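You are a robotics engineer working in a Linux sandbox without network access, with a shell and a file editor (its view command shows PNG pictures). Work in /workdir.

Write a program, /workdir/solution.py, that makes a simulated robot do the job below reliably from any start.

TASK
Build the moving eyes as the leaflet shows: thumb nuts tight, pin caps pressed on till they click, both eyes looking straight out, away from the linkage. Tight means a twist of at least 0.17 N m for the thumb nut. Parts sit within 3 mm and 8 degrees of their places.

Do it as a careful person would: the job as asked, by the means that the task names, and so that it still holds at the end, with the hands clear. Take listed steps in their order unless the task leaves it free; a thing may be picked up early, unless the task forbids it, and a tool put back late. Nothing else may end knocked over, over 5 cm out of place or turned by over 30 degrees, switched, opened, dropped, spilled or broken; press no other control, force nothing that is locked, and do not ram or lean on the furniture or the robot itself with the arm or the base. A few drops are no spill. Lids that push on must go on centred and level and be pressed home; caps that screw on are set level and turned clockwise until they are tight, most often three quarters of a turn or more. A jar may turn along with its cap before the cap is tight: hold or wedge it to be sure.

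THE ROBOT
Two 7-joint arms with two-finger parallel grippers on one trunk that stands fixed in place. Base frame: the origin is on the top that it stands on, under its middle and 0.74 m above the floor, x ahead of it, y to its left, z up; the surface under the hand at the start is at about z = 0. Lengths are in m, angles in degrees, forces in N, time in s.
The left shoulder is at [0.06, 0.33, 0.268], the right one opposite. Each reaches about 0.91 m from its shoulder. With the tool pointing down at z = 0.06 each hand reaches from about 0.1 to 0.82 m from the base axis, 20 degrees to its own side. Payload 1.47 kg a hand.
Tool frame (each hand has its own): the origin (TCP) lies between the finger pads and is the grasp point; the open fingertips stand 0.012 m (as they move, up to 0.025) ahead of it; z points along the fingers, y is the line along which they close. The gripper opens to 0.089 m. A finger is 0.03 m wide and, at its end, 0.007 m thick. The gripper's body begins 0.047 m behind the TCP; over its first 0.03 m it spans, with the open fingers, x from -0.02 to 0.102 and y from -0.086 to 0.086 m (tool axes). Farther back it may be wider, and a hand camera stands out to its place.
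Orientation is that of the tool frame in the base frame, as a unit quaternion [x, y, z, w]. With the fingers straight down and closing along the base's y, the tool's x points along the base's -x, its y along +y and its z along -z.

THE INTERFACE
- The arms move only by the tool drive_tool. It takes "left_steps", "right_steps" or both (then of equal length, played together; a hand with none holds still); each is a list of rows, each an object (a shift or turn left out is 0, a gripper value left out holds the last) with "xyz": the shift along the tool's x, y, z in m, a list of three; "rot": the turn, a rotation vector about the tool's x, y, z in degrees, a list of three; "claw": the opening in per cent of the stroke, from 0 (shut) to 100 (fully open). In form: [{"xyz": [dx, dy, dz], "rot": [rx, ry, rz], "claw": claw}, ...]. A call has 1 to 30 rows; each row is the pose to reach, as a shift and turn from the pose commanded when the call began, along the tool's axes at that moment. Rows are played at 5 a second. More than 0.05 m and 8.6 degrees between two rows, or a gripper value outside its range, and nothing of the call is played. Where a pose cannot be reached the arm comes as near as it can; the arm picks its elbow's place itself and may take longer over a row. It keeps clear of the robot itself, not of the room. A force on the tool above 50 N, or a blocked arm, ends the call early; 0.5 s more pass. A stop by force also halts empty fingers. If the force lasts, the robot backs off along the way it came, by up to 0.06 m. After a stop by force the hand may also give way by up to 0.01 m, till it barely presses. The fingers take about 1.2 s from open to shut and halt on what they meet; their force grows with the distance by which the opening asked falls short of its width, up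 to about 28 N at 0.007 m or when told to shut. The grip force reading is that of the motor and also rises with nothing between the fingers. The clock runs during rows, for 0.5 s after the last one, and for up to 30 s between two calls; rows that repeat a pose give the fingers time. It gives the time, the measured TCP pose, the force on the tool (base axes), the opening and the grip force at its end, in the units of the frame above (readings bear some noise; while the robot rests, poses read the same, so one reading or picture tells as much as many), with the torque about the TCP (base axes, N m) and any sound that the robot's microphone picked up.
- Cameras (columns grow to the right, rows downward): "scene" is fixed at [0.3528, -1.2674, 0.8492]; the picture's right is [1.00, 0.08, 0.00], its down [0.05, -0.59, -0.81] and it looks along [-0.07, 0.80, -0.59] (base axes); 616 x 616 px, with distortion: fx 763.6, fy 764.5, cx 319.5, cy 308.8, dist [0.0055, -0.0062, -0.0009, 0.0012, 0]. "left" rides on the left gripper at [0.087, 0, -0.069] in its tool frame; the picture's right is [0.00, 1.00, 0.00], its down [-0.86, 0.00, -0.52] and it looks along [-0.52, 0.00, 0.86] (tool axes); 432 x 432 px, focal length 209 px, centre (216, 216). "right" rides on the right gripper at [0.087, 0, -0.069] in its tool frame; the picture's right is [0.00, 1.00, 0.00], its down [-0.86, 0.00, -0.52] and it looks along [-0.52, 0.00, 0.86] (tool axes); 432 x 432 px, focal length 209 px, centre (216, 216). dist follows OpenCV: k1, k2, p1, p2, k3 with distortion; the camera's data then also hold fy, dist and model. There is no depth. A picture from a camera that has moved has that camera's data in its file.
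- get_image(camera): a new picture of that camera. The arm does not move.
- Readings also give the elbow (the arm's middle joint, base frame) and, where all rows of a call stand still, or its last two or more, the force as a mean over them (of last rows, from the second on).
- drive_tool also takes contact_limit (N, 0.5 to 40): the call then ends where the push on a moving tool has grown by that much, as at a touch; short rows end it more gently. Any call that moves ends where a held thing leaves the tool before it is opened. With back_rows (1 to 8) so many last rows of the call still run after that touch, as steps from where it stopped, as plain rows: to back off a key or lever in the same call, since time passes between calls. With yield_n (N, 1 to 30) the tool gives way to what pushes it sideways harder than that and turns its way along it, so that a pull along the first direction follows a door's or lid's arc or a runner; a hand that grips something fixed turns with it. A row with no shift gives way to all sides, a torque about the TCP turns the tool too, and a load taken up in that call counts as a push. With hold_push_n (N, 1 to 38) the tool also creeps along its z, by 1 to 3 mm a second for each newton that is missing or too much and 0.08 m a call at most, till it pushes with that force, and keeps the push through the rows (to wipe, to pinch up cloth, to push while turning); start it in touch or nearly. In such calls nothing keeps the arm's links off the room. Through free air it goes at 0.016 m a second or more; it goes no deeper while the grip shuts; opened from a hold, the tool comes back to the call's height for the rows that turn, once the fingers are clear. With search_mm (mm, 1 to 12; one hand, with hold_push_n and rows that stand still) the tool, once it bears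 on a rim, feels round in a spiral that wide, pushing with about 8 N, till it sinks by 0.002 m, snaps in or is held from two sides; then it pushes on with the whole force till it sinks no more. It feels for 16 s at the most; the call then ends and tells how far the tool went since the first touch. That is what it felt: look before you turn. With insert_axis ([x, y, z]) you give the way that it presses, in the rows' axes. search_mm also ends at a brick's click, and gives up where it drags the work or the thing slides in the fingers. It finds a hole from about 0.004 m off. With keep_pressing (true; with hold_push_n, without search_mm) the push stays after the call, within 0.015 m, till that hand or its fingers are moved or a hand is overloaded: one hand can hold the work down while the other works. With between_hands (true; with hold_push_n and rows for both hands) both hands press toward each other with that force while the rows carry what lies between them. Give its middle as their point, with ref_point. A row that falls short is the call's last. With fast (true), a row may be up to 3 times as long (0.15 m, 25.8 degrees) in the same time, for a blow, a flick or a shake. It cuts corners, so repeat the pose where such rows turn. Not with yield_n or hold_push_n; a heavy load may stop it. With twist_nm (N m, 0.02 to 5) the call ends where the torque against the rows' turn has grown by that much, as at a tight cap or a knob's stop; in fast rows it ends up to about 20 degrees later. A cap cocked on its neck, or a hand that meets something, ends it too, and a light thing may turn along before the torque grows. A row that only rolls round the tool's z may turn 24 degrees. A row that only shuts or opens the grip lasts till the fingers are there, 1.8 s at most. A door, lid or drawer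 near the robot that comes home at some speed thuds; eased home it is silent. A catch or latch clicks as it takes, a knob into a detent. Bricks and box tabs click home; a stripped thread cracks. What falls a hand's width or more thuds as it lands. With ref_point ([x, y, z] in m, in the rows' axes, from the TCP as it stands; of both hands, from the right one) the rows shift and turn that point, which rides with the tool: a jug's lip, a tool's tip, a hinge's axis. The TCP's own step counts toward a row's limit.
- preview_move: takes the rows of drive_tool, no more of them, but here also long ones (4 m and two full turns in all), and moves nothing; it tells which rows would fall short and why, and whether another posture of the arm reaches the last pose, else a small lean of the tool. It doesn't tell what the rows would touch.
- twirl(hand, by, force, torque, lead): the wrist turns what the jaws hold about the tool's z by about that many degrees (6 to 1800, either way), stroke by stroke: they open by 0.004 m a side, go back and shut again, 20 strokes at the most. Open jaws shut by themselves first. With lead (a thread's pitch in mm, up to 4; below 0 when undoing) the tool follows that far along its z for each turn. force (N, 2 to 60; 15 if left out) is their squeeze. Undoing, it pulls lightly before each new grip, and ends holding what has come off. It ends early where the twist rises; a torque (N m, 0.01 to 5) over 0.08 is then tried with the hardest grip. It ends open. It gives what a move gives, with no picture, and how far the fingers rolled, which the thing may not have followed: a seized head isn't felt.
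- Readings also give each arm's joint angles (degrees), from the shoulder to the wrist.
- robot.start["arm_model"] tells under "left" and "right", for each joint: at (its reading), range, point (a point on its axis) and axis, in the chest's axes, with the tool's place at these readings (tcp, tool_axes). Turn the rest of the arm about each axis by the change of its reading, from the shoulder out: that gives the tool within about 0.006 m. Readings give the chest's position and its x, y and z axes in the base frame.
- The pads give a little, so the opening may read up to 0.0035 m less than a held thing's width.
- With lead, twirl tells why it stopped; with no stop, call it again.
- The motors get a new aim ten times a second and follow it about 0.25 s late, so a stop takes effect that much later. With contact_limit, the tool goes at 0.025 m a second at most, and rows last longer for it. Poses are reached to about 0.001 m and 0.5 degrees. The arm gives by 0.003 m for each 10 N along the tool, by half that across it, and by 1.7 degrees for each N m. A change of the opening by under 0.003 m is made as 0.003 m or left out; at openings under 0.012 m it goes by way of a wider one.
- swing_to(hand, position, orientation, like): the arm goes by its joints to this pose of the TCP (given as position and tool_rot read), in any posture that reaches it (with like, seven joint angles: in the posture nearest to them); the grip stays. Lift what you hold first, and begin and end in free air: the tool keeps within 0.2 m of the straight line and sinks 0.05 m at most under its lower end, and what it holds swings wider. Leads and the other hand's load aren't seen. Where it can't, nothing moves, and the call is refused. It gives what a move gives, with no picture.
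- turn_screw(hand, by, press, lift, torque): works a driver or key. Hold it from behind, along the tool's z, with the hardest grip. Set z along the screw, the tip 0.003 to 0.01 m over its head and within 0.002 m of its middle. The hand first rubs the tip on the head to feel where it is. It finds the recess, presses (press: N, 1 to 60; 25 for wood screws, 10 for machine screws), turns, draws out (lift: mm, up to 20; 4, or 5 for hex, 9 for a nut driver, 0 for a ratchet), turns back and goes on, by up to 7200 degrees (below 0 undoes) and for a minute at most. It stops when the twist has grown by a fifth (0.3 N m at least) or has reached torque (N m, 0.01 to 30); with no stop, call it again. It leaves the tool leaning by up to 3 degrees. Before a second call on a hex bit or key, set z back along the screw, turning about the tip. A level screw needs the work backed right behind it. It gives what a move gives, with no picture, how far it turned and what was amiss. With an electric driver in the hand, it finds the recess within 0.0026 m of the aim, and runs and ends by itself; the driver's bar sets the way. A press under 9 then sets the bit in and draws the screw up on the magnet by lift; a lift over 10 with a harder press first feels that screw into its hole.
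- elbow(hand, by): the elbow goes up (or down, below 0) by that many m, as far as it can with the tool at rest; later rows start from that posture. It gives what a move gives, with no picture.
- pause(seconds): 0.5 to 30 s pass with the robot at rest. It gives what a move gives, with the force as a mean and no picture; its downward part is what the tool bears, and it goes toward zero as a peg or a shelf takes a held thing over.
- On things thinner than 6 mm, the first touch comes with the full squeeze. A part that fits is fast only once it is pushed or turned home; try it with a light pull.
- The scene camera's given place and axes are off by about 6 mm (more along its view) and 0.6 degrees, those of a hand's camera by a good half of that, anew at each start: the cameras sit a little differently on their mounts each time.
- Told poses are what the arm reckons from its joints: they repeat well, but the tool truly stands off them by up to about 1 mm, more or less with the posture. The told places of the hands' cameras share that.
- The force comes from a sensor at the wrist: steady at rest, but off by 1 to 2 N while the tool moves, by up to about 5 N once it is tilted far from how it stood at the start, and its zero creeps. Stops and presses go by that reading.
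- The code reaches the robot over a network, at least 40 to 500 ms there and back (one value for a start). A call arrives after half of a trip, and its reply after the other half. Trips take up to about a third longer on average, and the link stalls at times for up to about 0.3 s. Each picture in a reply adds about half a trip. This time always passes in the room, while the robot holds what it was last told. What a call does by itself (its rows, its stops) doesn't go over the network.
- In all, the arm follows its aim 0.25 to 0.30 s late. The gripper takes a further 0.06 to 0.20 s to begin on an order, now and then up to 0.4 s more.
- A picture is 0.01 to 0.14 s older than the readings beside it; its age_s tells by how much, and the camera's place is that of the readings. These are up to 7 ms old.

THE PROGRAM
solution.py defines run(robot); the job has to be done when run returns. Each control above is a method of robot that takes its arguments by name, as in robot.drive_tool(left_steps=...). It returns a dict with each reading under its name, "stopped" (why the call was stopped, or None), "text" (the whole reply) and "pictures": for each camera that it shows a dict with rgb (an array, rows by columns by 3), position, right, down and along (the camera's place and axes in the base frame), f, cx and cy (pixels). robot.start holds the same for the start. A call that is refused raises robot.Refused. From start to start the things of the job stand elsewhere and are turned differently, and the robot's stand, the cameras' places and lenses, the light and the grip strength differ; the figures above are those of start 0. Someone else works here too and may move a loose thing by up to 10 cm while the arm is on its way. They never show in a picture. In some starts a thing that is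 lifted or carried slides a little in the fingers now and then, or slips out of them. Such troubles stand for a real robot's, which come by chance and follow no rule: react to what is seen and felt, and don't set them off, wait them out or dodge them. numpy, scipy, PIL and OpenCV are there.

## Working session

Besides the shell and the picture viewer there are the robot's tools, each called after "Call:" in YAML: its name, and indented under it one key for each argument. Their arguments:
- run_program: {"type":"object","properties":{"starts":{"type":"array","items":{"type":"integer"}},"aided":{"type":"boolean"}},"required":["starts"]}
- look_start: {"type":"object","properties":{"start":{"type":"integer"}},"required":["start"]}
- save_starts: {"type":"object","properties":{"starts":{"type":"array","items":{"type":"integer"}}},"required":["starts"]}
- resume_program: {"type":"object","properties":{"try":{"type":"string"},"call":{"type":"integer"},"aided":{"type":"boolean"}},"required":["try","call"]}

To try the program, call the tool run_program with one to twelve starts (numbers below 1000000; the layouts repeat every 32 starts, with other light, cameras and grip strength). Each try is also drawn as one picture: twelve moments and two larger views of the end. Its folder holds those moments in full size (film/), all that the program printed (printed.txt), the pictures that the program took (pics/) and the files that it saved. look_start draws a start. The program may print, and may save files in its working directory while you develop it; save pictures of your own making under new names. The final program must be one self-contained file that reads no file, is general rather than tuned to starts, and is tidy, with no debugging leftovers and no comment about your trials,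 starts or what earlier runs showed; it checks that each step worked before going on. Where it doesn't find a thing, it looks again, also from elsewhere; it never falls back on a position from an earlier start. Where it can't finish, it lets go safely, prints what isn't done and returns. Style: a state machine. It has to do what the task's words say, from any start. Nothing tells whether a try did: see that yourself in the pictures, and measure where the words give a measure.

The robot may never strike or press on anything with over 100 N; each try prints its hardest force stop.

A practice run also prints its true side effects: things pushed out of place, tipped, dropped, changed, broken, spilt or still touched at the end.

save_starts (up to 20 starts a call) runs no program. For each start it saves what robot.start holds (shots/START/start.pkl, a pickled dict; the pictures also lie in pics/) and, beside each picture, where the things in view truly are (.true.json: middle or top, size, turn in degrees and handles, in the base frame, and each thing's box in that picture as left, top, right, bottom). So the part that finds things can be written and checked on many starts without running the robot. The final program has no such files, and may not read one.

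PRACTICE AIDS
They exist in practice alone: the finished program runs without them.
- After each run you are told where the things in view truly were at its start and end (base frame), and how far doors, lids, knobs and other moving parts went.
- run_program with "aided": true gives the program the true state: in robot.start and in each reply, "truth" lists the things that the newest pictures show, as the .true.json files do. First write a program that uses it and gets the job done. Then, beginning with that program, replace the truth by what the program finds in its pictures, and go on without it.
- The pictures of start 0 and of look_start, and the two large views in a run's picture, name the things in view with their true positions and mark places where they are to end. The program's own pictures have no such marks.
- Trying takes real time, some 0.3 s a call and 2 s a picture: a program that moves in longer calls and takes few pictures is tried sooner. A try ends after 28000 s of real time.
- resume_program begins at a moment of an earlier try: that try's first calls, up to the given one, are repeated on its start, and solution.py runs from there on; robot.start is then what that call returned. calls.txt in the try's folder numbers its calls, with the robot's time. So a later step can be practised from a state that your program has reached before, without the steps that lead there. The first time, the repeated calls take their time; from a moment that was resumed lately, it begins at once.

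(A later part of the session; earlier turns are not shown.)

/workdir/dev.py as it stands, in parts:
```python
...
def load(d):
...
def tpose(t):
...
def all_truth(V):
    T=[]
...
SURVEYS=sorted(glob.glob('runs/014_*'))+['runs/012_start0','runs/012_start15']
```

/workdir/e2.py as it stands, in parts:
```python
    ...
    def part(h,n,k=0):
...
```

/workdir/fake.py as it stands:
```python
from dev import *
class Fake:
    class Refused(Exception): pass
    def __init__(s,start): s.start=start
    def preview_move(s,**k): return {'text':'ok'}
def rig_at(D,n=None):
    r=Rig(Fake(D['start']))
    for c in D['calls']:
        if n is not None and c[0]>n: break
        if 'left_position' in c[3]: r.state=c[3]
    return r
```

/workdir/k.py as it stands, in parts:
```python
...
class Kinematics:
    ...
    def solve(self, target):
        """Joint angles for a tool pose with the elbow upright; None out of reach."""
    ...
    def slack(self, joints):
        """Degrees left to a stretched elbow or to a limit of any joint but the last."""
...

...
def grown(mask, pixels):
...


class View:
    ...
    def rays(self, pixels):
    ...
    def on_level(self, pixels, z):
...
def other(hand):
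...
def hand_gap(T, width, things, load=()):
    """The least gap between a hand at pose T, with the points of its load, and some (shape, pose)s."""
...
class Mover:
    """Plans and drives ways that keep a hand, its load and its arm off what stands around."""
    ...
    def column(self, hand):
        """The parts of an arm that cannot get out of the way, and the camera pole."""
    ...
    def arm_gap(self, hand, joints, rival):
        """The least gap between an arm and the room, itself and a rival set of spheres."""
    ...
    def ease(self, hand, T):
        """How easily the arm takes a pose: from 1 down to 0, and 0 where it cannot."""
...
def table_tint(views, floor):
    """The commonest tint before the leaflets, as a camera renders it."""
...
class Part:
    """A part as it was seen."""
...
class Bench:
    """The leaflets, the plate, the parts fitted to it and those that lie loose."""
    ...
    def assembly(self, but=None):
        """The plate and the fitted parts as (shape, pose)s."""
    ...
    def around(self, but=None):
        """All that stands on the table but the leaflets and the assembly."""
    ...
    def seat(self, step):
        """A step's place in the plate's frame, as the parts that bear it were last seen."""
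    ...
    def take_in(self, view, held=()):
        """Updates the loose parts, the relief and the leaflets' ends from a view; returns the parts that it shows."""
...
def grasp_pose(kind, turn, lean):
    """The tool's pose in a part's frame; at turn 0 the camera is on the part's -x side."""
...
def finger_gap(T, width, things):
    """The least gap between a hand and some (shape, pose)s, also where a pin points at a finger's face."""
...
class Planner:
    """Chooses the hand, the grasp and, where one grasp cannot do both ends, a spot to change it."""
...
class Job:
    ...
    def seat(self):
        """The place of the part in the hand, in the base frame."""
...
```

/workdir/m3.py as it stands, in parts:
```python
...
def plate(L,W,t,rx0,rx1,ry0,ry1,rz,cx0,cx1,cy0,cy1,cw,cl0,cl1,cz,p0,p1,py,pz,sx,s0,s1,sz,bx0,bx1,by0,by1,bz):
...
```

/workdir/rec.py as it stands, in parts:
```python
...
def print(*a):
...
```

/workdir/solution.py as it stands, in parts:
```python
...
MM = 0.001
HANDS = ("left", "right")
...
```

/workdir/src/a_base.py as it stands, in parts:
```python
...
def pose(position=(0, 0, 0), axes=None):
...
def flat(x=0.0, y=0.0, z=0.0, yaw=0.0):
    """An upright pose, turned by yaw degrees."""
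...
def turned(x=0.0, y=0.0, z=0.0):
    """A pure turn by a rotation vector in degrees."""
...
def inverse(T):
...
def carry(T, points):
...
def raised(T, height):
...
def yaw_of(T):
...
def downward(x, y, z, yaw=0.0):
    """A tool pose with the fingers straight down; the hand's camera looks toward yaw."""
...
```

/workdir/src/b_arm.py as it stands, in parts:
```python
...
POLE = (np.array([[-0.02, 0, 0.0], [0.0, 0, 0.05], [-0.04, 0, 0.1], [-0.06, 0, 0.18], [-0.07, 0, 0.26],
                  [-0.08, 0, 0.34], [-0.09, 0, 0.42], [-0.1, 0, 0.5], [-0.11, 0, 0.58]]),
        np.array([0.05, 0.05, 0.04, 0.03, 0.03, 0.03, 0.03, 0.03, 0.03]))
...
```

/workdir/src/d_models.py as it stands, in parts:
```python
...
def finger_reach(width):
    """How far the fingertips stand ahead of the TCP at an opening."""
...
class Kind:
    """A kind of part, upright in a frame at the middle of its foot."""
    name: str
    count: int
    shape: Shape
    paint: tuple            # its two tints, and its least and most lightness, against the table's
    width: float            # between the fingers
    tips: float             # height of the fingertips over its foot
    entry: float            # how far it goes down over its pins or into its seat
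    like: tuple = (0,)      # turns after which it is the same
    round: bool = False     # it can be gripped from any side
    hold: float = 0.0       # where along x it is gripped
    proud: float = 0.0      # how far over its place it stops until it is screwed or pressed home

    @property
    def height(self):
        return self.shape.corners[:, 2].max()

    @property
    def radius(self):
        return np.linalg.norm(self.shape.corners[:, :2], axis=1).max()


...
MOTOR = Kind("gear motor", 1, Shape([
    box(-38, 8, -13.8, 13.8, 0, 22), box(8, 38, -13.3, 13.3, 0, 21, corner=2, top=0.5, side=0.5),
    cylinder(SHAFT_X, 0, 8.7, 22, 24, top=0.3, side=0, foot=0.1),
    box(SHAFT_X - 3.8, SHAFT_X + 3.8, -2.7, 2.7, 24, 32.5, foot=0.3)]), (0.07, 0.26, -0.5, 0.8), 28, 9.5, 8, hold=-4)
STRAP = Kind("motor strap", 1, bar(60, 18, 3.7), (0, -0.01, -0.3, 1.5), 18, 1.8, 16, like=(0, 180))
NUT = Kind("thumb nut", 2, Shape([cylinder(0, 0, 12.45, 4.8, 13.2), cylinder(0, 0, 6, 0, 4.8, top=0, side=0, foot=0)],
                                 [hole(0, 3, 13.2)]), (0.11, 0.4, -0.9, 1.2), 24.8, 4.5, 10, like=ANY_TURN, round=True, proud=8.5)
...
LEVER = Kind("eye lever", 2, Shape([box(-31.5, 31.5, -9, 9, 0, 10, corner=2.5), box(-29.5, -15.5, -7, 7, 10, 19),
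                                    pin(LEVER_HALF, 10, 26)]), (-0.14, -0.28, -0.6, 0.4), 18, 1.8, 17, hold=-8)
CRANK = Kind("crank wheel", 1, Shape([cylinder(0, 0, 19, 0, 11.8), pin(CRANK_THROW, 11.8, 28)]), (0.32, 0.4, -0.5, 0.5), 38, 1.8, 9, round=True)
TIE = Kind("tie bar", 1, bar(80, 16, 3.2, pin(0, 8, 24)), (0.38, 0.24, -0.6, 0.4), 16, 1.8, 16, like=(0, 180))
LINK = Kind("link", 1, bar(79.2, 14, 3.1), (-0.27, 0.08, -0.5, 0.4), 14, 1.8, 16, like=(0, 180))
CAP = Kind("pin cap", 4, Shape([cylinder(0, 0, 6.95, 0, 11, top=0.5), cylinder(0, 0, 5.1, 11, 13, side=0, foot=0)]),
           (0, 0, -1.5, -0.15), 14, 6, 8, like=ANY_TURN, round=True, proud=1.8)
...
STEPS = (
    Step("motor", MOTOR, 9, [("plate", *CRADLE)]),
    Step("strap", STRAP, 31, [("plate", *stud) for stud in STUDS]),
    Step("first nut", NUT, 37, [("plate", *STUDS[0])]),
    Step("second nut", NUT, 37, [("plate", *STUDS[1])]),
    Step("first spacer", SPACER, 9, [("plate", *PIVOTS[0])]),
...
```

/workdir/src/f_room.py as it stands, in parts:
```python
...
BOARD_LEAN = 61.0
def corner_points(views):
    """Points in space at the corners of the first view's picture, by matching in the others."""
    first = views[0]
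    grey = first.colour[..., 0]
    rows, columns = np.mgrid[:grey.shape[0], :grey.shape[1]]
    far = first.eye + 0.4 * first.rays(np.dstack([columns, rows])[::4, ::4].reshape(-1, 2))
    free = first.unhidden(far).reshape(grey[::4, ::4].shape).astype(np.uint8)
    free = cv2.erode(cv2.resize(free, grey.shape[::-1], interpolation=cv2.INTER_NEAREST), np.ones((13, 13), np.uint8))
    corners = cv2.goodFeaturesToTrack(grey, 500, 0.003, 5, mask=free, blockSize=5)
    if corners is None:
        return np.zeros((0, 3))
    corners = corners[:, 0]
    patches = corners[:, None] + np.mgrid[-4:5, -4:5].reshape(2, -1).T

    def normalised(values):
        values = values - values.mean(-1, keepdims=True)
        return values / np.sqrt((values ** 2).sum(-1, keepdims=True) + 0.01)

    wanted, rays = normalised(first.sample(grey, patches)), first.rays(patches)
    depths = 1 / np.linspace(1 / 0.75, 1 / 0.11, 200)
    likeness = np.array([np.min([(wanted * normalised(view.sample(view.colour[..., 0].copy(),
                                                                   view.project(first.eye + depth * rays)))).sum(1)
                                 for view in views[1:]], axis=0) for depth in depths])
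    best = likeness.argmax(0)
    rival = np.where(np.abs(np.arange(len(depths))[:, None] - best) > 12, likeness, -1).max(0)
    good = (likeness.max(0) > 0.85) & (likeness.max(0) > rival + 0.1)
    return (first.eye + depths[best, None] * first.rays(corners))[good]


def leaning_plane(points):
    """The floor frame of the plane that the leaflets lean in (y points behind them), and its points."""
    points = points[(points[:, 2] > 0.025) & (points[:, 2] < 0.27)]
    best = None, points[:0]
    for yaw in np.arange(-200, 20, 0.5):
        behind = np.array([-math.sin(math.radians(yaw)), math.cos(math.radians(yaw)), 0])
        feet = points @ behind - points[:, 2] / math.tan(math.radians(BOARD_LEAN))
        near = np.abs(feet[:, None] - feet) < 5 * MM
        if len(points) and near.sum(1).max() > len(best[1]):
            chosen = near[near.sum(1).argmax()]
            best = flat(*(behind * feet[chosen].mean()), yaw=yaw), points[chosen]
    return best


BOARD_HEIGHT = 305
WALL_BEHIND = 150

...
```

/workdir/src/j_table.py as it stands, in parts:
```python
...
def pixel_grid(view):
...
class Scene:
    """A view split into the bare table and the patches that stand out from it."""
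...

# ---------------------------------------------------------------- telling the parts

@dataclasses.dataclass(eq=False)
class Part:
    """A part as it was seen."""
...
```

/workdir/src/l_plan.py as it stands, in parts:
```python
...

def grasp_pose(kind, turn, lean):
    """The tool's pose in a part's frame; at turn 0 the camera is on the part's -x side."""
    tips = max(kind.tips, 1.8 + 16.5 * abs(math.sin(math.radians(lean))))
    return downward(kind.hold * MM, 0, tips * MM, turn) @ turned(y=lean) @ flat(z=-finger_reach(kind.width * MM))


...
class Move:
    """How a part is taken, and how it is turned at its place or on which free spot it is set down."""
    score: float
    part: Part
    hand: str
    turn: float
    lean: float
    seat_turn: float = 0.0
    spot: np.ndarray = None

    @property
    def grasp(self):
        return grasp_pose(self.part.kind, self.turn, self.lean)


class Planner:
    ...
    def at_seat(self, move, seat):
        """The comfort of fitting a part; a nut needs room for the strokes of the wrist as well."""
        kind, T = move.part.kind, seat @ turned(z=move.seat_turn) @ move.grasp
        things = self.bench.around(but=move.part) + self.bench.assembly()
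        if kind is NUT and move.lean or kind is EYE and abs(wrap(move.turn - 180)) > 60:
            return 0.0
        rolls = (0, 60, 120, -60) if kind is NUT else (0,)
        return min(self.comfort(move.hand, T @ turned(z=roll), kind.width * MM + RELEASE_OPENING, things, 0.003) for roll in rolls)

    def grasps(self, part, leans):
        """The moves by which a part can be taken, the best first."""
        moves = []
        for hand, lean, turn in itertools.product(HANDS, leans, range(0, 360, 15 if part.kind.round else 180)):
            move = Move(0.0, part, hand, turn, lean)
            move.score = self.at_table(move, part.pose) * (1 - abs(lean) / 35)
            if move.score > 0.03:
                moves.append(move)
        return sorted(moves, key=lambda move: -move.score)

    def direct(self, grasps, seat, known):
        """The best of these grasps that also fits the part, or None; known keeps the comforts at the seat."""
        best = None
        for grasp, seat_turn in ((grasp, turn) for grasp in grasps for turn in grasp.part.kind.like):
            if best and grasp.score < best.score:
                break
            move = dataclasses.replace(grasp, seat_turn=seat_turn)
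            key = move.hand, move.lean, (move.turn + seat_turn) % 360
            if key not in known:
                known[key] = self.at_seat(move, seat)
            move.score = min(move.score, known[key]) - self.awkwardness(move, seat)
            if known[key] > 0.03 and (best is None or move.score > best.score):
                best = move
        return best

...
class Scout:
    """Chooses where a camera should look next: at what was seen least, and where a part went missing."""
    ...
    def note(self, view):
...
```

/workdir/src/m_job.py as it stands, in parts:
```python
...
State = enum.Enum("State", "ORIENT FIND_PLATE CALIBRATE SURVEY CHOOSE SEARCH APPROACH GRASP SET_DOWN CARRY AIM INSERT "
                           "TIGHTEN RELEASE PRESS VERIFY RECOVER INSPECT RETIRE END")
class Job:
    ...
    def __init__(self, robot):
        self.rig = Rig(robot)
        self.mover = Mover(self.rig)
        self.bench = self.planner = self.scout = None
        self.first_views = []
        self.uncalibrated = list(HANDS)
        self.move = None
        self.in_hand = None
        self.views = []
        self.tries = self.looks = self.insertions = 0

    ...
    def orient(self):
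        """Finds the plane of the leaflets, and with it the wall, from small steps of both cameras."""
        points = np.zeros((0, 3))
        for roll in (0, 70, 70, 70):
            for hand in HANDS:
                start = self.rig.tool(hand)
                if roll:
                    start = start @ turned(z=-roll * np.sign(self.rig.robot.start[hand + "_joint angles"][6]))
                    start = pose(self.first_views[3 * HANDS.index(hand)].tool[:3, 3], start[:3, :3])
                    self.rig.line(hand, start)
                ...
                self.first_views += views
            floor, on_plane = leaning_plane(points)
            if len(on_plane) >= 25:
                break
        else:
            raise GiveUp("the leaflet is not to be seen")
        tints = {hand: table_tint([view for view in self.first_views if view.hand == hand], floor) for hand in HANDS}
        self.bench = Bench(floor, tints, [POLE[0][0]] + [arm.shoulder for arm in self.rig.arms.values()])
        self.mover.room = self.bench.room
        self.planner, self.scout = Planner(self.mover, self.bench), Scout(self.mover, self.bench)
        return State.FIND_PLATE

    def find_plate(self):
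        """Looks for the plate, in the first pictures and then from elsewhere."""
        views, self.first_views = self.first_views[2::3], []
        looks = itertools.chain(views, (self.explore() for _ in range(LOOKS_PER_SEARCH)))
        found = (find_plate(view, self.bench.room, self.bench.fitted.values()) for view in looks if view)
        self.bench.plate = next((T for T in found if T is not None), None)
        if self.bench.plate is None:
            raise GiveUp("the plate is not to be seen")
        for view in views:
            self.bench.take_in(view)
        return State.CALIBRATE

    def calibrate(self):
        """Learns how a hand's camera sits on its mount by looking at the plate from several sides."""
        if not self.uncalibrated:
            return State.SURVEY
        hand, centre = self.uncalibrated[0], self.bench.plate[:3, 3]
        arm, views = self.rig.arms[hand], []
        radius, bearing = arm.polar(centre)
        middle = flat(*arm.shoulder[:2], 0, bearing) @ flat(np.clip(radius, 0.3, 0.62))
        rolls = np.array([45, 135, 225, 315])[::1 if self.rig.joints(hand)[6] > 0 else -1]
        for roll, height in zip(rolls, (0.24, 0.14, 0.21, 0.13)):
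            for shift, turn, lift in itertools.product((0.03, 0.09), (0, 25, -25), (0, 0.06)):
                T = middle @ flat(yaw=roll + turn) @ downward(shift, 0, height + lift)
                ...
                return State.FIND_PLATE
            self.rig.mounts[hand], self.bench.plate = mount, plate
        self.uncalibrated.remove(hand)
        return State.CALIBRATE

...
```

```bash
        return State.CARRY if move.spot is None else State.SET_DOWN

    def set_down(self):
        """Leaves the part on a free spot of the table."""
        kind, goal = self.move.part.kind, self.move.spot @ inverse(self.in_hand)
        self.travel(self.hand, raised(goal, 0.04))
        self.lower(raised(goal, -2 * MM), 4)
        self.bench.note(Part(kind, self.move.spot, 0.6, 0.3))
        self.rig.grip(self.hand, kind.width * MM + PICK_OPENING)
        self.hold(None)
        self.rise(APPROACH_HEIGHT)
        self.look_round(self.hand)
        self.tries += 1
        return State.CHOOSE

    # ------------------------------------------------------------ fitting it

    def measure(self):
        """Takes a picture and measures the held part, the plate and the parts that bear the place."""
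        self.check_grip()
        view, kind = self.rig.look(self.hand), self.move.part.kind
        sigma = spread(1.5, 1.5, 0.5, 0.3, 0.3, 0.01 if kind.like is ANY_TURN else 2)
        T, support = fit([view], kind.shape, self.tool @ self.in_hand, sigma)
        if support > 0.3:
            self.hold(inverse(self.tool) @ T)
        if not self.bench.follow_plate([view], self.held()):
            raise Trouble("the plate is not where it was")
        for name in {name for name, _, _ in self.step.points} - {"plate"}:
            self.bench.follow_part(name, [view], self.held())

    def carry(self):
        """Takes the part over the plate, a little aside so that the camera sees its place."""
        goal = self.seated_tool()
        lift = max(self.bench.top() + 0.016 - self.seat()[2, 3], (self.step.kind.entry + 16) * MM)
        beside = [raised(goal, lift) @ flat(y=side * 0.026) for side in (1, -1, 0)]
        comforts = [self.planner.comfort(self.hand, T, self.rig.width(self.hand), [], 1.0e-3) for T in beside]
        self.travel(self.hand, beside[int(np.argmax(np.minimum(comforts, [0.5, 0.5, 0.1])))])
        self.measure()
        return State.CARRY if apart(self.seated_tool(), goal)[0] > 0.015 else State.AIM

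    def aim(self):
        """Brings the part just over its pins and lines it up with them."""
        hover = raised(self.seated_tool(), (self.step.kind.entry + 4) * MM)
        self.rig.follow(self.hand, thinned([self.tool, raised(hover, self.tool[2, 3] - hover[2, 3]), hover], 0.02))
        self.measure()
        self.rig.line(self.hand, raised(self.seated_tool(), (self.step.kind.entry + 2) * MM))
        return State.INSERT

    def insert(self):
        """Lowers the part; where it bears on a rim, feels for the hole."""
        kind = self.step.kind
        goal = raised(self.seated_tool(), kind.proud * MM)
        self.lower(raised(goal, -3 * MM), 5)
        if self.tool[2, 3] - goal[2, 3] > 2 * MM or kind is NUT:
            self.rig.drive(self.hand, [{}] * 5, hold_push_n=8 if kind is NUT else 12, search_mm=3)
        if self.tool[2, 3] - goal[2, 3] < 2.5 * MM:
            return State.TIGHTEN if kind is NUT else State.RELEASE
        self.insertions += 1
        self.rig.line(self.hand, raised(goal, (kind.entry + 12) * MM))
        if self.insertions >= 3:
            raise Trouble(f"the {kind.name} does not go down")
        return State.CARRY

    def tighten(self):
        """Runs the nut down its stud until it is tight."""
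        self.hold(None)
        for _ in range(4):
            reply = self.rig.call("twirl", hand=self.hand, by=1080, lead=THREAD_PITCH, torque=TIGHT)
            if reply["stopped"]:
                break
        if "torque asked" not in (reply["stopped"] or ""):
            raise Trouble(f"the nut did not get tight: {reply['stopped']}")
        return State.RELEASE

    def release(self):
        """Opens the fingers and lifts them off the part."""
        kind = self.step.kind
        self.rig.grip(self.hand, kind.width * MM + RELEASE_OPENING)
        self.hold(None)
        self.rise(0.016 if kind is CAP else 0.05)
        return State.PRESS if kind is CAP else State.VERIFY

    def press(self):
        """Presses the cap with the shut fingertips, keeping them over the pin, until it clicks."""
        seat = self.seat()
        goal = flat(*seat[:2, 3], seat[2, 3] + CAP.height + finger_reach(0), yaw_of(self.tool) + 180) @ DOWN @ turned(y=self.move.lean)
        self.rig.line(self.hand, raised(goal, 0.012))
        self.rig.grip(self.hand, 0.0)
        idle = self.rig.force(self.hand)
        self.lower(raised(goal, -2 * MM), 4)
        anchor, pushed, clicked = self.tool[:3, 3], np.zeros(3), "heard" in self.rig.state
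        while not clicked and (self.rig.force(self.hand) - idle)[2] < MOST_PRESS - 5 and pushed[2] > -0.026:
            step = (anchor - self.tool[:3, 3]) * [1, 1, 0] - 1.5 * MM * UP
            pushed += step
            reply = self.rig.drive(self.hand, [{"xyz": (step @ self.tool[:3, :3]).tolist()}])
            clicked = "snap" in str(reply.get("heard"))
            if reply["stopped"]:
                break
        depth = self.tool[2, 3] - goal[2, 3]
        self.rig.drive(self.hand, [{"xyz": (k * -pushed / 3 @ self.tool[:3, :3]).tolist()} for k in (1, 2, 3)])
        self.rise(0.04)
        if not clicked and depth > 1.5 * MM:
            raise Trouble("the cap did not click")
        return State.VERIFY

    def verify(self):
        """Looks whether the part sits in its place."""
        step, view = self.step, self.rig.look(self.hand)
        if not self.bench.follow_plate([view]):
            raise Trouble("the plate is not where it was")
        seat = self.seat()
        sigma = spread(1.5, 1.5, 0.3, 0.3, 0.3, 0.01 if step.kind.like is ANY_TURN else 4)
        T, support = fit([view], step.kind.shape, seat, sigma, self.bench.assembly())
        distance, angle = apart(T, seat)
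        if support < 0.3 or distance > 2.8 * MM or angle > 7:
            raise Trouble(f"the {step.kind.name} is not seen in its place")
        T = inverse(self.bench.plate) @ T
        self.bench.fitted[step.name] = Part(step.kind, flat(*T[:2, 3], step.z * MM, yaw_of(T)))
        self.tries = self.looks = 0
        print(f"The {step.name} is in its place.")
        return State.CHOOSE

    # ------------------------------------------------------------ troubles and the end

    def recover(self):
        """Gets the hand clear after a trouble and takes stock."""
        if self.bench is None:
            raise GiveUp("the arms do not move")
        if self.move is None:
            return State.CALIBRATE if self.bench.plate is not None else State.FIND_PLATE
        kind = self.move.part.kind
        if self.in_hand is not None and self.rig.width(self.hand) > kind.width * MM - 4.5 * MM:
            self.rise(max(0.0, self.bench.top() + 0.016 - (self.tool @ self.in_hand)[2, 3]))
            moves = [self.planner.set_down(dataclasses.replace(self.move, score=1.0), spot, yaw)
                     for spot in self.planner.free_spots([self.hand], self.tool[:3, 3])[:3] for yaw in range(0, 360, 45)]
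            self.move = max(moves, key=lambda move: move.score)
            return State.SET_DOWN
        if self.in_hand is not None:
            self.scout.doubt(self.tool[:3, 3], 0.12)
        self.hold(None)
        self.rise(max(0.0, 0.13 - self.tool[2, 3]))
        self.look_round(self.hand)
        return State.CHOOSE

    def inspect(self):
        return State.RETIRE

    def retire(self):
        """Lifts the hands clear of the work."""
        for hand in HANDS:
            T = self.rig.tool(hand)
            with contextlib.suppress(Trouble):
                self.travel(hand, self.mover.via(hand, T, 0.25, True))
        return State.END


def run(robot):
    Job(robot).run()
E
sed -i 's/^import dataclasses$/import contextlib\nimport dataclasses/' src/a_base.py
cat > rec.py <<'E'

# ---- development recorder
import pickle as _pickle, time as _time, traceback as _tb
LOG=[]; TAG=['']; EXTRA={}; EVENTS=[]; JOB=[None]
np.set_printoptions(precision=4,suppress=True,linewidth=200)
_view_of=Rig.view_of
def _rec_view(self,hand,picture):
    v=_view_of(self,hand,picture); j=JOB[0]
    LOG.append(dict(tag=TAG[0],hand=hand,pic=dict(picture),tool=v.tool,mount=v.mount,width=v.width,robot=v.robot,t=self.state['t'],truth=getattr(self.robot,'truth',None),n=getattr(self.robot,'n',0),before=_snap(j)))
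    v.index=len(LOG)-1
    return v
Rig.view_of=_rec_view
def _snap(j):
    if j is None or j.bench is None: return None
    b=j.bench; m=j.move
    return dict(plate=b.plate,fitted={k:p.pose.copy() for k,p in b.fitted.items()},loose=[(p.kind.name,p.pose.copy(),p.merit,p.range) for p in b.loose],in_hand=j.in_hand,step=j.step and j.step.name,
        move=m and dict(kind=m.part.kind.name,pose=m.part.pose.copy(),hand=m.hand,turn=m.turn,lean=m.lean,seat_turn=m.seat_turn,spot=m.spot,score=m.score),
        room=[(s.corners[:,0].min(),s.corners[:,0].max()) for s,_ in b.room[:-1]],mounts=dict(j.rig.mounts),tools={h:j.rig.tool(h) for h in HANDS})
class Proxy:
    def __init__(s,r):
        s._r=r; s.start=r.start; s.Refused=r.Refused; s.truth=r.start.get('truth'); s.n=0; s.calls=[]
    def __getattr__(s,name):
        f=getattr(s._r,name)
        def g(**k):
            o=f(**k); s.n+=1
            if o.get('truth'): s.truth=o['truth']
            s.calls.append((s.n,name,k,{a:b for a,b in o.items() if a!='pictures'},TAG[0]))
            return o
        return g
def _wrap(name):
    f=getattr(Job,name)
    def g(self):
        TAG[0]=f"{STEPS.index(self.step) if self.step else 17}:{name}"; t0=_time.time(); c0=_time.process_time(); n0=self.rig.robot.n; out=None
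        try:
            out=f(self); return out
        except Exception as e:
            out=repr(e); raise
        finally: EVENTS.append(dict(tag=TAG[0],out=str(out),n0=n0,n=self.rig.robot.n,real=_time.time()-t0,cpu=_time.process_time()-c0,t=self.rig.state['t'],views=len(LOG),snap=_snap(self)))
    setattr(Job,name,g)
for _s in State:
    if _s.name!='END': _wrap(_s.name.lower())
_print=print; PRINTS=[]
def print(*a):
    t=' '.join(map(str,a)); PRINTS.append((TAG[0],t))
    if not t.endswith('is in its place.') or ',' in t: _print(t[:150])
def run(robot):
    p=Proxy(robot); t0=_time.time()
    try:
        JOB[0]=Job(p); JOB[0].run()
    finally:
        j=JOB[0]
        if j and j.bench: EXTRA.update(floor=j.bench.floor,tints=j.bench.tints,clear=np.packbits(j.bench.relief.clear),bare=j.bench.relief.bare,gaps=j.bench.gaps)
        _pickle.dump(dict(views=LOG,calls=p.calls,events=EVENTS,prints=PRINTS,start={k:v for k,v in robot.start.items() if k!='pictures'},extra=EXTRA),open('log.pkl','wb'))
        _print(f'real {_time.time()-t0:.0f}s robot {j.rig.state["t"]:.0f}s calls {p.n} pics {len(LOG)}')
E
cat > d6.py <<'E'
from fake import *
import sys
d=SURVEYS[int(sys.argv[1])]
V,D=load(d); F=D['extra']['floor']; rig=rig_at(D); mv=Mover(rig)
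tints={h:table_tint([v for v in V if v.hand==h][:3],F) for h in HANDS}
b=Bench(F,tints,[POLE[0][0]]+[a.shoulder for a in rig.arms.values()]); b.plate=tpose([t for t in all_truth(V) if 'plate' in t['name']][0])
t0=time.time()
for v in V:
    if v.tag=='survey' or v.index%3==2: b.take_in(v)
print(d,time.time()-t0,len(b.loose),[(round(s.corners[:,0].min(),3),round(s.corners[:,0].max(),3)) for s,_ in b.room[:-1]])
mv.room=b.room; pl=Planner(mv,b)
H=np.logical_or.accumulate(b.relief.clear,0).argmax(0)+24*~b.relief.clear.any(0)
im=cv2.applyColorMap((H*10).astype(np.uint8),cv2.COLORMAP_JET); im=cv2.resize(im,None,fx=5,fy=5,interpolation=0)
for sh,T in b.room[:-1]+b.assembly()+[(p.kind.shape,p.pose) for p in b.loose]:
    cv2.polylines(im,[cv2.convexHull(((carry(T,sh.corners)[:,:2]-b.relief.cells[0,0,:2])*500+2).astype(np.int32))],True,(255,255,255))
cv2.imwrite('tmp/a.png',im[::-1])
for st in STEPS:
    t0=time.time(); m=pl.choose(st)
    print(st.name,m and (m.hand,m.turn,m.lean,m.seat_turn,round(m.score,2),m.spot is not None and m.spot[:2,3]),round(time.time()-t0,1))
    b.fitted[st.name]=Part(st.kind,b.seat(st))
    if m: b.loose.remove(m.part)
E
sh build.sh; python3 d6.py 10
```

```text
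runs/012_start0 2.2446725368499756 17 [(np.float64(-1.503), np.float64(-0.165)), (np.float64(0.133), np.float64(0.563)), (np.float64(0.745), np.float64(1.499))]
motor ('right', 180, -12, 0, np.float64(0.47), False) 0.2
strap ('left', 180, -12, 180, 0.25, False) 2.3
first nut ('right', 195, 0, 225, np.float64(0.43), False) 0.7
second nut None 0.1
first spacer ('right', 255, 0, 225, 0.97, False) 0.3
second spacer ('left', 165, 22, 300, 0.05, False) 1.5
first lever ('left', 180, 0, 0, 0.61, False) 0.0
second lever ('right', 0, 0, 0, np.float64(0.85), False) 0.0
crank ('right', 285, 0, 0, 0.96, False) 0.3
tie bar ('right', 180, 0, 180, 0.84, False) 0.0
link None 6.3
first lever's cap ('right', 75, 0, 45, 0.98, False) 0.5
second lever's cap ('right', 240, -22, 165, 0.34, False) 28.9
tie bar's cap ('right', 150, 0, 330, 0.98, False) 0.4
crank's cap ('left', 60, 0, 75, 0.37, False) 1.8
first eye ('right', 165, 0, 0, 0.9, False) 0.3
second eye ('right', 180, 0, 0, 0.76, False) 0.3
```

View /workdir/tmp/a.png

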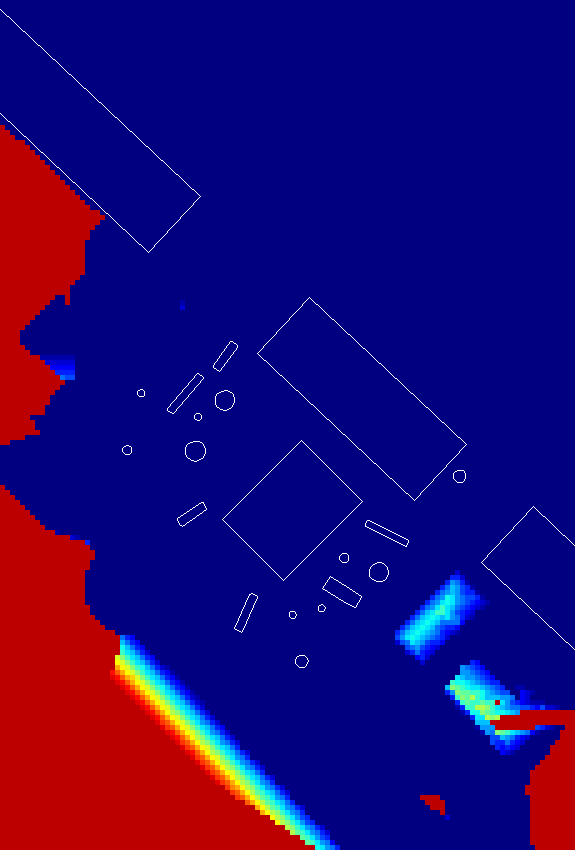

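```bash
cd /workdir && cat > d7.py <<'E'
from fake import *
import sys
def setup(i):
    d=SURVEYS[i]
    V,D=load(d); F=D['extra']['floor']; rig=rig_at(D); mv=Mover(rig)
    tints={h:table_tint([v for v in V if v.hand==h][:3],F) for h in HANDS}
    b=Bench(F,tints,[POLE[0][0]]+[a.shoulder for a in rig.arms.values()]); b.plate=tpose([t for t in all_truth(V) if 'plate' in t['name']][0])
    for v in V:
        if v.tag=='survey' or v.index%3==2: b.take_in(v)
    mv.room=b.room; return b,mv,Planner(mv,b)
def why(b,mv,part,h,T,w):
    a=mv.rig.arms[h]; q=a.solve(T); things=b.around(but=part)+b.assembly()
    g=[(round(finger_gap(T,w,[t])*1000,1),i) for i,t in enumerate(things)]
    return f"room {hand_gap(T,w,b.room)*1000:.0f} ease {mv.ease(h,T):.2f}/{mv.ease(h,raised(T,0.075)):.2f} "+('noik' if q is None else f"slack {a.slack(q):.0f} j7 {q[6]:.0f} armgap {mv.arm_gap(h,q,mv.column(other(h)))*1000:.0f}")+f" gap {min(g)}"
if __name__=='__main__':
    b,mv,pl=setup(10)
    for k in (MOTOR,STRAP,LINK):
        p=[p for p in b.loose if p.kind is k][0]
        for h in HANDS:
            for t in (0,180): print(k.name,h,t,why(b,mv,p,h,p.pose@grasp_pose(k,t,0),k.width*MM+0.012))
    p=max([p for p in b.loose if p.kind is NUT],key=lambda p:p.pose[0,3]); print(carry(inverse(b.floor),p.pose[:3,3]))
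    for lean in (22,-22):
        for t in range(0,360,30):
            T=p.pose@grasp_pose(NUT,t,lean); print(lean,round(yaw_of(T)),why(b,mv,p,'right',T,0.037))
    for st in STEPS[:10]: b.fitted[st.name]=Part(st.kind,b.seat(st))
    for h in HANDS:
        for t in (0,180): print('seat link',why(b,mv,None,h,b.plate@b.seat(STEPS[10])@grasp_pose(LINK,t,0),0.022))
E
python3 d7.py | sed 's/np.float64//g'
```

```text
gear motor left 0 room 50 ease 0.00/0.00 noik gap ((10.7), 14)
gear motor left 180 room 50 ease 0.00/0.00 noik gap ((10.7), 14)
gear motor right 0 room 50 ease 0.55/0.55 slack 41 j7 -149 armgap 197 gap ((10.7), 14)
gear motor right 180 room 50 ease 1.00/1.00 slack 41 j7 31 armgap 197 gap ((10.7), 14)
motor strap left 0 room 50 ease 0.00/0.00 noik gap ((41.1), 15)
motor strap left 180 room 50 ease 0.00/0.00 noik gap ((40.5), 17)
motor strap right 0 room 50 ease 0.23/0.42 slack 5 j7 102 armgap 23 gap ((41.1), 15)
motor strap right 180 room 50 ease 0.23/0.42 slack 5 j7 -78 armgap 23 gap ((40.5), 17)
link left 0 room 46 ease 0.00/0.00 noik gap ((26.6), 9)
link left 180 room 46 ease 0.00/0.00 noik gap ((26.6), 9)
link right 0 room 46 ease 1.00/1.00 slack 64 j7 39 armgap 160 gap ((26.6), 9)
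link right 180 room 46 ease 0.89/0.89 slack 64 j7 -141 armgap 160 gap ((26.6), 9)
[0.596 0.094 0.   ]
22 -122 room -105 ease 0.00/0.00 noik gap (50.0, 0)
22 -92 room -79 ease 0.00/0.00 noik gap (50.0, 0)
22 -62 room -48 ease 0.00/0.00 slack 39 j7 101 armgap -35 gap (50.0, 0)
22 -32 room -46 ease 0.27/0.66 slack 59 j7 77 armgap 11 gap (50.0, 0)
22 -2 room -45 ease 1.00/1.00 slack 69 j7 40 armgap 53 gap (50.0, 0)
22 28 room -43 ease 1.00/1.00 slack 72 j7 -19 armgap 79 gap (50.0, 0)
22 58 room -33 ease 1.00/1.00 slack 64 j7 -64 armgap 82 gap (50.0, 0)
22 88 room -21 ease 1.00/1.00 slack 48 j7 -92 armgap 62 gap (50.0, 0)
22 118 room -36 ease 0.61/0.61 slack 18 j7 -113 armgap 24 gap (50.0, 0)
22 148 room -28 ease 0.00/0.00 noik gap (50.0, 0)
22 178 room -68 ease 0.00/0.00 noik gap (50.0, 0)
22 -152 room -101 ease 0.00/0.00 noik gap (50.0, 0)
-22 -122 room -33 ease 1.00/1.00 slack 64 j7 116 armgap 82 gap ((35.8), 9)
-22 -92 room -11 ease 1.00/1.00 slack 49 j7 88 armgap 62 gap (50.0, 0)
-22 -62 room -6 ease 0.61/0.61 slack 18 j7 67 armgap 24 gap (50.0, 0)
-22 -32 room -20 ease 0.00/0.00 noik gap (50.0, 0)
-22 -2 room -68 ease 0.00/0.00 noik gap (50.0, 0)
-22 28 room -101 ease 0.00/0.00 noik gap (50.0, 0)
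-22 58 room -105 ease 0.00/0.00 noik gap (50.0, 0)
-22 88 room -79 ease 0.00/0.00 noik gap (50.0, 0)
-22 118 room -41 ease 0.00/0.00 slack 39 j7 -79 armgap -35 gap (50.0, 0)
-22 148 room -55 ease 0.27/0.66 slack 59 j7 -103 armgap 11 gap (50.0, 0)
-22 178 room -45 ease 0.93/0.74 slack 69 j7 -140 armgap 53 gap (50.0, 0)
-22 -152 room -43 ease 0.07/0.00 slack 72 j7 161 armgap 79 gap ((37.2), 9)
seat link room 50 ease 1.00/1.00 slack 69 j7 131 armgap 136 gap ((-3.3), 26)
seat link room 50 ease 1.00/1.00 slack 69 j7 -49 armgap 136 gap ((-3.3), 26)
seat link room 50 ease 1.00/1.00 slack 29 j7 -48 armgap 146 gap ((-3.3), 26)
seat link room 50 ease 1.00/1.00 slack 29 j7 132 armgap 146 gap ((-3.3), 26)
```

```bash
cd /workdir && cat > d8.py <<'E'
from d7 import *
b,mv,pl=setup(10)
for i,st in enumerate(STEPS):
    k=st.kind; out=[]
    for t in (range(0,360,45) if k.round else (0,180)):
        T=b.plate@b.seat(st)@grasp_pose(k,t,0); w=k.width*MM+0.008
        g=min((round(finger_gap(T,w,[x])*1000,1),j) for j,x in enumerate(b.assembly()))
        out.append(f'{t}:{g[0]}({g[1]})')
    print(st.name,*out); b.fitted[st.name]=Part(k,b.seat(st))
for i in range(12):
    b,mv,pl=setup(i); loc=carry(inverse(b.floor),b.relief.cells[b.relief.bare])
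    print(SURVEYS[i][-7:],round(yaw_of(b.floor),1),len(b.loose),'maxv',np.percentile(loc[:,1],[99,99.8]).round(3),[(round(s.corners[:,0].min(),3),round(s.corners[:,0].max(),3)) for s,_ in b.room[:-1]],[(p.kind.name,carry(inverse(b.floor),p.pose[:3,3])[:2].round(3)) for p in b.loose if carry(inverse(b.floor),p.pose[:3,3])[1]>-0.015])
E
python3 d8.py | sed 's/np.float64//g'
```

```text
motor 0:1.8(0) 180:1.8(0)
strap 0:0.9(1) 180:0.9(1)
first nut 0:1.9(2) 45:1.9(2) 90:7.2(2) 135:1.9(2) 180:1.9(2) 225:1.9(2) 270:7.2(2) 315:1.9(2)
second nut 0:1.9(2) 45:1.9(2) 90:7.2(2) 135:1.9(2) 180:1.9(2) 225:1.9(2) 270:7.2(2) 315:1.9(2)
first spacer 0:4.1(0) 45:4.1(0) 90:4.1(0) 135:4.1(0) 180:4.1(0) 225:4.1(0) 270:4.1(0) 315:4.1(0)
second spacer 0:4.1(0) 45:4.1(0) 90:4.1(0) 135:4.1(0) 180:4.1(0) 225:4.1(0) 270:4.1(0) 315:4.1(0)
first lever 0:3.7(5) 180:3.7(5)
second lever 0:3.7(6) 180:3.7(6)
crank 0:3.8(1) 45:3.8(1) 90:8.9(1) 135:3.8(1) 180:3.8(1) 225:3.8(1) 270:8.9(1) 315:3.8(1)
tie bar 0:10.9(0) 180:10.9(0)
link 0:-3.3(8) 180:-3.3(8)
first lever's cap 0:5.4(10) 45:4.9(11) 90:5.4(10) 135:5.4(10) 180:5.4(10) 225:4.9(11) 270:5.4(10) 315:5.4(10)
second lever's cap 0:-2.6(11) 45:-2.6(11) 90:-2.6(11) 135:-2.6(11) 180:-2.6(11) 225:-2.6(11) 270:-2.6(11) 315:-2.6(11)
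tie bar's cap 0:5.4(11) 45:5.4(11) 90:5.4(11) 135:5.4(11) 180:5.4(11) 225:5.4(11) 270:5.4(11) 315:5.4(11)
crank's cap 0:5.4(11) 45:5.4(11) 90:5.4(11) 135:5.4(11) 180:5.4(11) 225:5.4(11) 270:5.4(11) 315:5.4(11)
first eye 0:14.7(7) 45:2.4(10) 90:1.0(12) 135:5.4(10) 180:14.7(7) 225:2.4(10) 270:1.0(12) 315:5.4(10)
second eye 0:14.7(8) 45:5.4(10) 90:1.0(13) 135:2.4(10) 180:14.7(8) 225:5.4(10) 270:1.0(13) 315:2.4(10)
_start1 -45.5 17 maxv [0.196 0.204] [((-1.503), (-0.209)), ((0.137), (0.555)), ((0.733), (1.499))] [('pin cap', array([0.59 , 0.064]))]
start13 -89.5 17 maxv [0.203 0.215] [((-1.503), (-0.433)), ((-0.051), (0.367)), ((0.541), (0.975)), ((1.017), (1.499))] [('eyeball', array([-0.113,  0.007])), ('thumb nut', array([0.414, 0.062]))]
start14 -43.5 17 maxv [0.211 0.231] [((-1.503), (-0.165)), ((0.125), (0.547)), ((0.737), (1.499))] [('spacer', array([0.087, 0.011])), ('spacer', array([0.05 , 0.106])), ('pin cap', array([0.617, 0.021]))]
start16 -45.0 17 maxv [0.196 0.203] [((-1.503), (-0.197)), ((0.137), (0.559)), ((0.733), (1.499))] [('pin cap', array([0.107, 0.063]))]
start23 -47.0 15 maxv [0.21  0.234] [((-1.503), (-0.221)), ((0.145), (0.563)), ((0.793), (0.975)), ((1.153), (1.499))] []
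start26 -90.0 17 maxv [0.188 0.198] [((-1.503), (-0.401)), ((-0.015), (0.415)), ((0.577), (1.099)), ((1.157), (1.499))] [('eyeball', array([-0.095,  0.019]))]
_start4 -89.5 17 maxv [0.188 0.2  ] [((-1.503), (-0.797)), ((-0.447), (-0.033)), ((0.141), (0.571)), ((0.905), (1.499))] [('pin cap', array([-0.522,  0.019])), ('link', array([0.053, 0.002]))]
_start5 -44.5 17 maxv [0.196 0.21 ] [((-1.503), (-0.197)), ((0.157), (0.583)), ((0.737), (1.179)), ((1.205), (1.499))] [('spacer', array([ 0.028, -0.008])), ('eye lever', array([0.07 , 0.074])), ('link', array([0.65 , 0.094]))]
_start6 -45.5 17 maxv [0.195 0.208] [((-1.503), (-0.205)), ((0.141), (0.559)), ((0.725), (1.499))] [('eye lever', array([0.073, 0.076])), ('crank wheel', array([0.611, 0.054]))]
_start9 -44.0 17 maxv [0.2   0.214] [((-1.503), (-0.189)), ((0.145), (0.567)), ((0.737), (1.499))] [('pin cap', array([0.64 , 0.036]))]
_start0 -43.0 17 maxv [0.224 0.243] [((-1.503), (-0.165)), ((0.133), (0.563)), ((0.745), (1.499))] [('thumb nut', array([0.596, 0.094]))]
start15 -89.0 17 maxv [0.216 0.239] [((-1.503), (-0.865)), ((-0.347), (-0.069)), ((0.097), (0.519)), ((0.845), (1.499))] [('tie bar', array([-0.564,  0.084]))]
```

```bash
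cd /workdir && python3 - <<'E'
s=open('src/f_room.py').read()
a=s.index('def leaning_plane'); b=s.index('BOARD_HEIGHT = 305')
s=s[:a]+'''def leaning_plane(points, yaws, tolerance):
    """The floor frame of the plane that the leaflets lean in (y points behind them), and how many points lie in it."""
    best = None, 0
    for yaw in yaws if len(points) else ():
        behind = carry(flat(yaw=yaw), (0, 1, 0))
        feet = np.sort(points @ behind - points[:, 2] / math.tan(math.radians(BOARD_LEAN)))
        counts = np.searchsorted(feet, feet + 2 * tolerance) - np.arange(len(feet))
        first, count = counts.argmax(), counts.max()
        if count > best[1]:
            best = flat(*(behind * feet[first:first + count].mean()), yaw=yaw), count
    return best


'''+s[b:]
s=s.replace("WALL_BEHIND = 150","WALL_BEHIND = 185")
s=s.replace('''    return (first.eye + depths[best, None] * first.rays(corners))[good]''','''    points = first.eye + depths[best, None] * first.rays(corners)
    return points[good & (points[:, 2] > 0.025) & (points[:, 2] < 0.27)]''')
open('src/f_room.py','w').write(s)

s=open('src/j_table.py').read()
s=s.replace('''

# ---------------------------------------------------------------- telling the parts
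''','''

def foot_line(views, tints, floor):
    """The floor frame, refined by where the bare table ends at the leaflets."""
    rims = []
    for view in views:
        scene = Scene(view, tints[view.hand], floor, view.blocked)
        points = view.on_level(pixel_grid(view)[grown(scene.table, 1) & ~scene.table & ~view.blocked], 0.0)
        rims.append(points[(abs(carry(inverse(floor), points)[:, 1]) < 0.03) & (np.linalg.norm(points - view.eye, axis=1) < 0.6)])
    refined, count = leaning_plane(np.vstack(rims), yaw_of(floor) + np.arange(-4, 4.1, 0.2), 1.5 * MM)
    return refined if count > 150 else floor


# ---------------------------------------------------------------- telling the parts
''')
open('src/j_table.py','w').write(s)

s=open('src/d_models.py').read()
s=s.replace("    hold: float = 0.0       # where along x it is gripped\n","    holds: tuple = (0,)     # where along x it can be gripped\n")
s=s.replace("hold=-4)","holds=(-4,))").replace("hold=-8)","holds=(-8,))").replace("14, 1.8, 16, like=(0, 180))\nCAP","14, 1.8, 16, like=(0, 180), holds=(20, -20))\nCAP")
open('src/d_models.py','w').write(s)

s=open('src/l_plan.py').read()
s=s.replace('''def grasp_pose(kind, turn, lean):
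    """The tool's pose in a part's frame; at turn 0 the camera is on the part's -x side."""
    tips = max(kind.tips, 1.8 + 16.5 * abs(math.sin(math.radians(lean))))
    return downward(kind.hold * MM, 0, tips * MM, turn) @ turned(y=lean) @ flat(z=-finger_reach(kind.width * MM))
''','''def grasp_pose(kind, hold, turn, lean):
    """The tool's pose in a part's frame. At turn 0 the camera is on its -x side; leaning pads take it near their low corner."""
    aside = 6.0 * np.sign(lean)
    tips = max(kind.tips, 1.8 + (16 - abs(aside)) * abs(math.sin(math.radians(lean))))
    return downward(hold * MM, 0, tips * MM, turn) @ turned(y=lean) @ flat(aside * MM, 0, -finger_reach(kind.width * MM))
''')
s=s.replace("    hand: str\n    turn: float","    hand: str\n    hold: float\n    turn: float")
s=s.replace("grasp_pose(self.part.kind, self.turn, self.lean)","grasp_pose(self.part.kind, self.hold, self.turn, self.lean)")
s=s.replace('''        for hand, lean, turn in itertools.product(HANDS, leans, range(0, 360, 15 if part.kind.round else 180)):
            move = Move(0.0, part, hand, turn, lean)''','''        turns = range(0, 360, 15 if part.kind.round else 180)
        for hand, hold, turn, lean in itertools.product(HANDS, part.kind.holds, turns, leans):
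            move = Move(0.0, part, hand, hold, turn, lean)''')
s=s.replace("key = move.hand, move.lean, (move.turn + seat_turn) % 360","key = move.hand, move.lean, move.hold * (-1 if seat_turn == 180 else 1), (move.turn + seat_turn) % 360")
s=s.replace('''        kind, T = move.part.kind, seat @ turned(z=move.seat_turn) @ move.grasp
''','''        kind = move.part.kind
        T = raised(seat, (min(kind.proud, 2) + 3.5) * MM) @ turned(z=move.seat_turn) @ move.grasp
''')
open('src/l_plan.py','w').write(s)

s=open('src/m_job.py').read()
s=s.replace('''            floor, on_plane = leaning_plane(points)
            if len(on_plane) >= 25:
                break''','''            floor, count = leaning_plane(points, np.arange(-200, 20, 0.5), 5 * MM)
            if count >= 25:
                break''')
s=s.replace('''        tints = {hand: table_tint([view for view in self.first_views if view.hand == hand], floor) for hand in HANDS}
        self.bench = Bench(floor, tints, [POLE[0][0]] + [arm.shoulder for arm in self.rig.arms.values()])
        self.mover.room = self.bench.room
        self.planner, self.scout = Planner(self.mover, self.bench), Scout(self.mover, self.bench)
        return State.FIND_PLATE
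''','''        self.first_views = self.first_views[2::3]
        self.lay_out(floor, None)
        return State.FIND_PLATE

    def lay_out(self, floor, plate):
        """Starts the picture of the bench afresh from the first views."""
        tints = {hand: table_tint([view for view in self.first_views if view.hand == hand], floor) for hand in HANDS}
        self.bench = Bench(floor, tints, [POLE[0][0]] + [arm.shoulder for arm in self.rig.arms.values()])
        self.bench.plate, self.mover.room = plate, self.bench.room
        self.planner, self.scout = Planner(self.mover, self.bench), Scout(self.mover, self.bench)
''')
s=s.replace('''        views, self.first_views = self.first_views[2::3], []
        looks''','''        views = self.first_views if self.bench.plate is None else []
        looks''')
s=s.replace('''        if not self.uncalibrated:
            return State.SURVEY
''','''        if not self.uncalibrated:
            for view in self.first_views:
                view.mount = self.rig.mounts[view.hand]
            self.lay_out(foot_line(self.first_views, self.bench.tints, self.bench.floor), self.bench.plate)
            for view in self.first_views:
                self.bench.take_in(view)
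                self.scout.note(view)
            return State.SURVEY
''')
s=s.replace('''            self.rig.mounts[hand], self.bench.plate = mount, plate
''','''            self.rig.mounts[hand], self.bench.plate = mount, plate
            self.first_views += views
''')
s=s.replace("        self.views = []\n","")
open('src/m_job.py','w').write(s)
s=open('rec.py').read().replace("turn=m.turn,","hold=m.hold,turn=m.turn,"); open('rec.py','w').write(s)
E
sh build.sh; cat > d9.py <<'E'
from d7 import *
print(grasp_pose(CAP,0,0,22)@flat(0.015,0,0.025),grasp_pose(CAP,0,0,22)@flat(-0.015,0,0.025))
for i in range(12):
    V,D=load(SURVEYS[i]); F=D['extra']['floor']; V=[v for v in V if v.tag=='survey']; t0=time.time()
    tints={h:table_tint([v for v in V if v.hand==h][:3],F) for h in HANDS}
    G=foot_line(V,tints,F); print(round(yaw_of(F),1),np.linalg.norm(F[:3,3]).round(3),round(yaw_of(G),1),np.linalg.norm(G[:3,3]).round(3),round(time.time()-t0,1))
E
python3 d9.py; python3 d6.py 10| sed 's/np.float64//g'
```

```text
[[-0.927  0.    -0.375 -0.019]
 [ 0.     1.     0.     0.   ]
 [ 0.375  0.    -0.927  0.014]
 [ 0.     0.     0.     1.   ]] [[-0.927  0.    -0.375  0.008]
 [ 0.     1.     0.     0.   ]
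 [ 0.375  0.    -0.927  0.003]
 [ 0.     0.     0.     1.   ]]
-45.5 0.34 -44.7 0.334 0.5
-89.5 0.528 -90.3 0.54 0.8
-43.5 0.313 -45.3 0.326 0.5
-45.0 0.334 -44.4 0.328 0.5
-47.0 0.332 -46.6 0.346 0.5
-90.0 0.492 -89.0 0.475 0.6
-89.5 0.536 -90.3 0.535 0.9
-44.5 0.334 -45.1 0.333 0.5
-45.5 0.342 -44.7 0.338 0.4
-44.0 0.33 -44.6 0.335 0.5
-43.0 0.316 -43.8 0.322 0.6
-89.0 0.476 -90.6 0.486 0.7
runs/012_start0 2.5016396045684814 17 [((-1.503), (-0.165)), ((0.133), (0.563)), ((0.745), (1.499))]
motor ('right', 0, 0, 0, 0.48, False) 0.1
strap ('left', 0, 12, 180, 0.51, False) 0.2
first nut ('right', 165, 0, 240, 0.69, False) 0.7
second nut None 0.1
first spacer ('right', 255, 0, 225, 0.97, False) 0.4
second spacer None 0.4
first lever ('left', 180, 0, 0, 0.61, False) 0.0
second lever ('right', 0, 0, 0, (0.85), False) 0.0
crank ('right', 285, 0, 0, 0.96, False) 0.3
tie bar ('right', 180, 0, 180, 0.84, False) 0.0
link ('right', 0, 0, 180, 0.93, False) 0.1
first lever's cap ('right', 75, 0, 45, 0.98, False) 0.5
second lever's cap ('right', 150, 0, 240, (0.7), False) 0.4
tie bar's cap ('right', 150, 0, 330, 0.98, False) 0.4
crank's cap ('left', 60, 0, 75, 0.37, False) 1.6
first eye ('right', 165, 0, 0, 0.9, False) 0.3
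second eye ('right', 180, 0, 0, 0.76, False) 0.3
```

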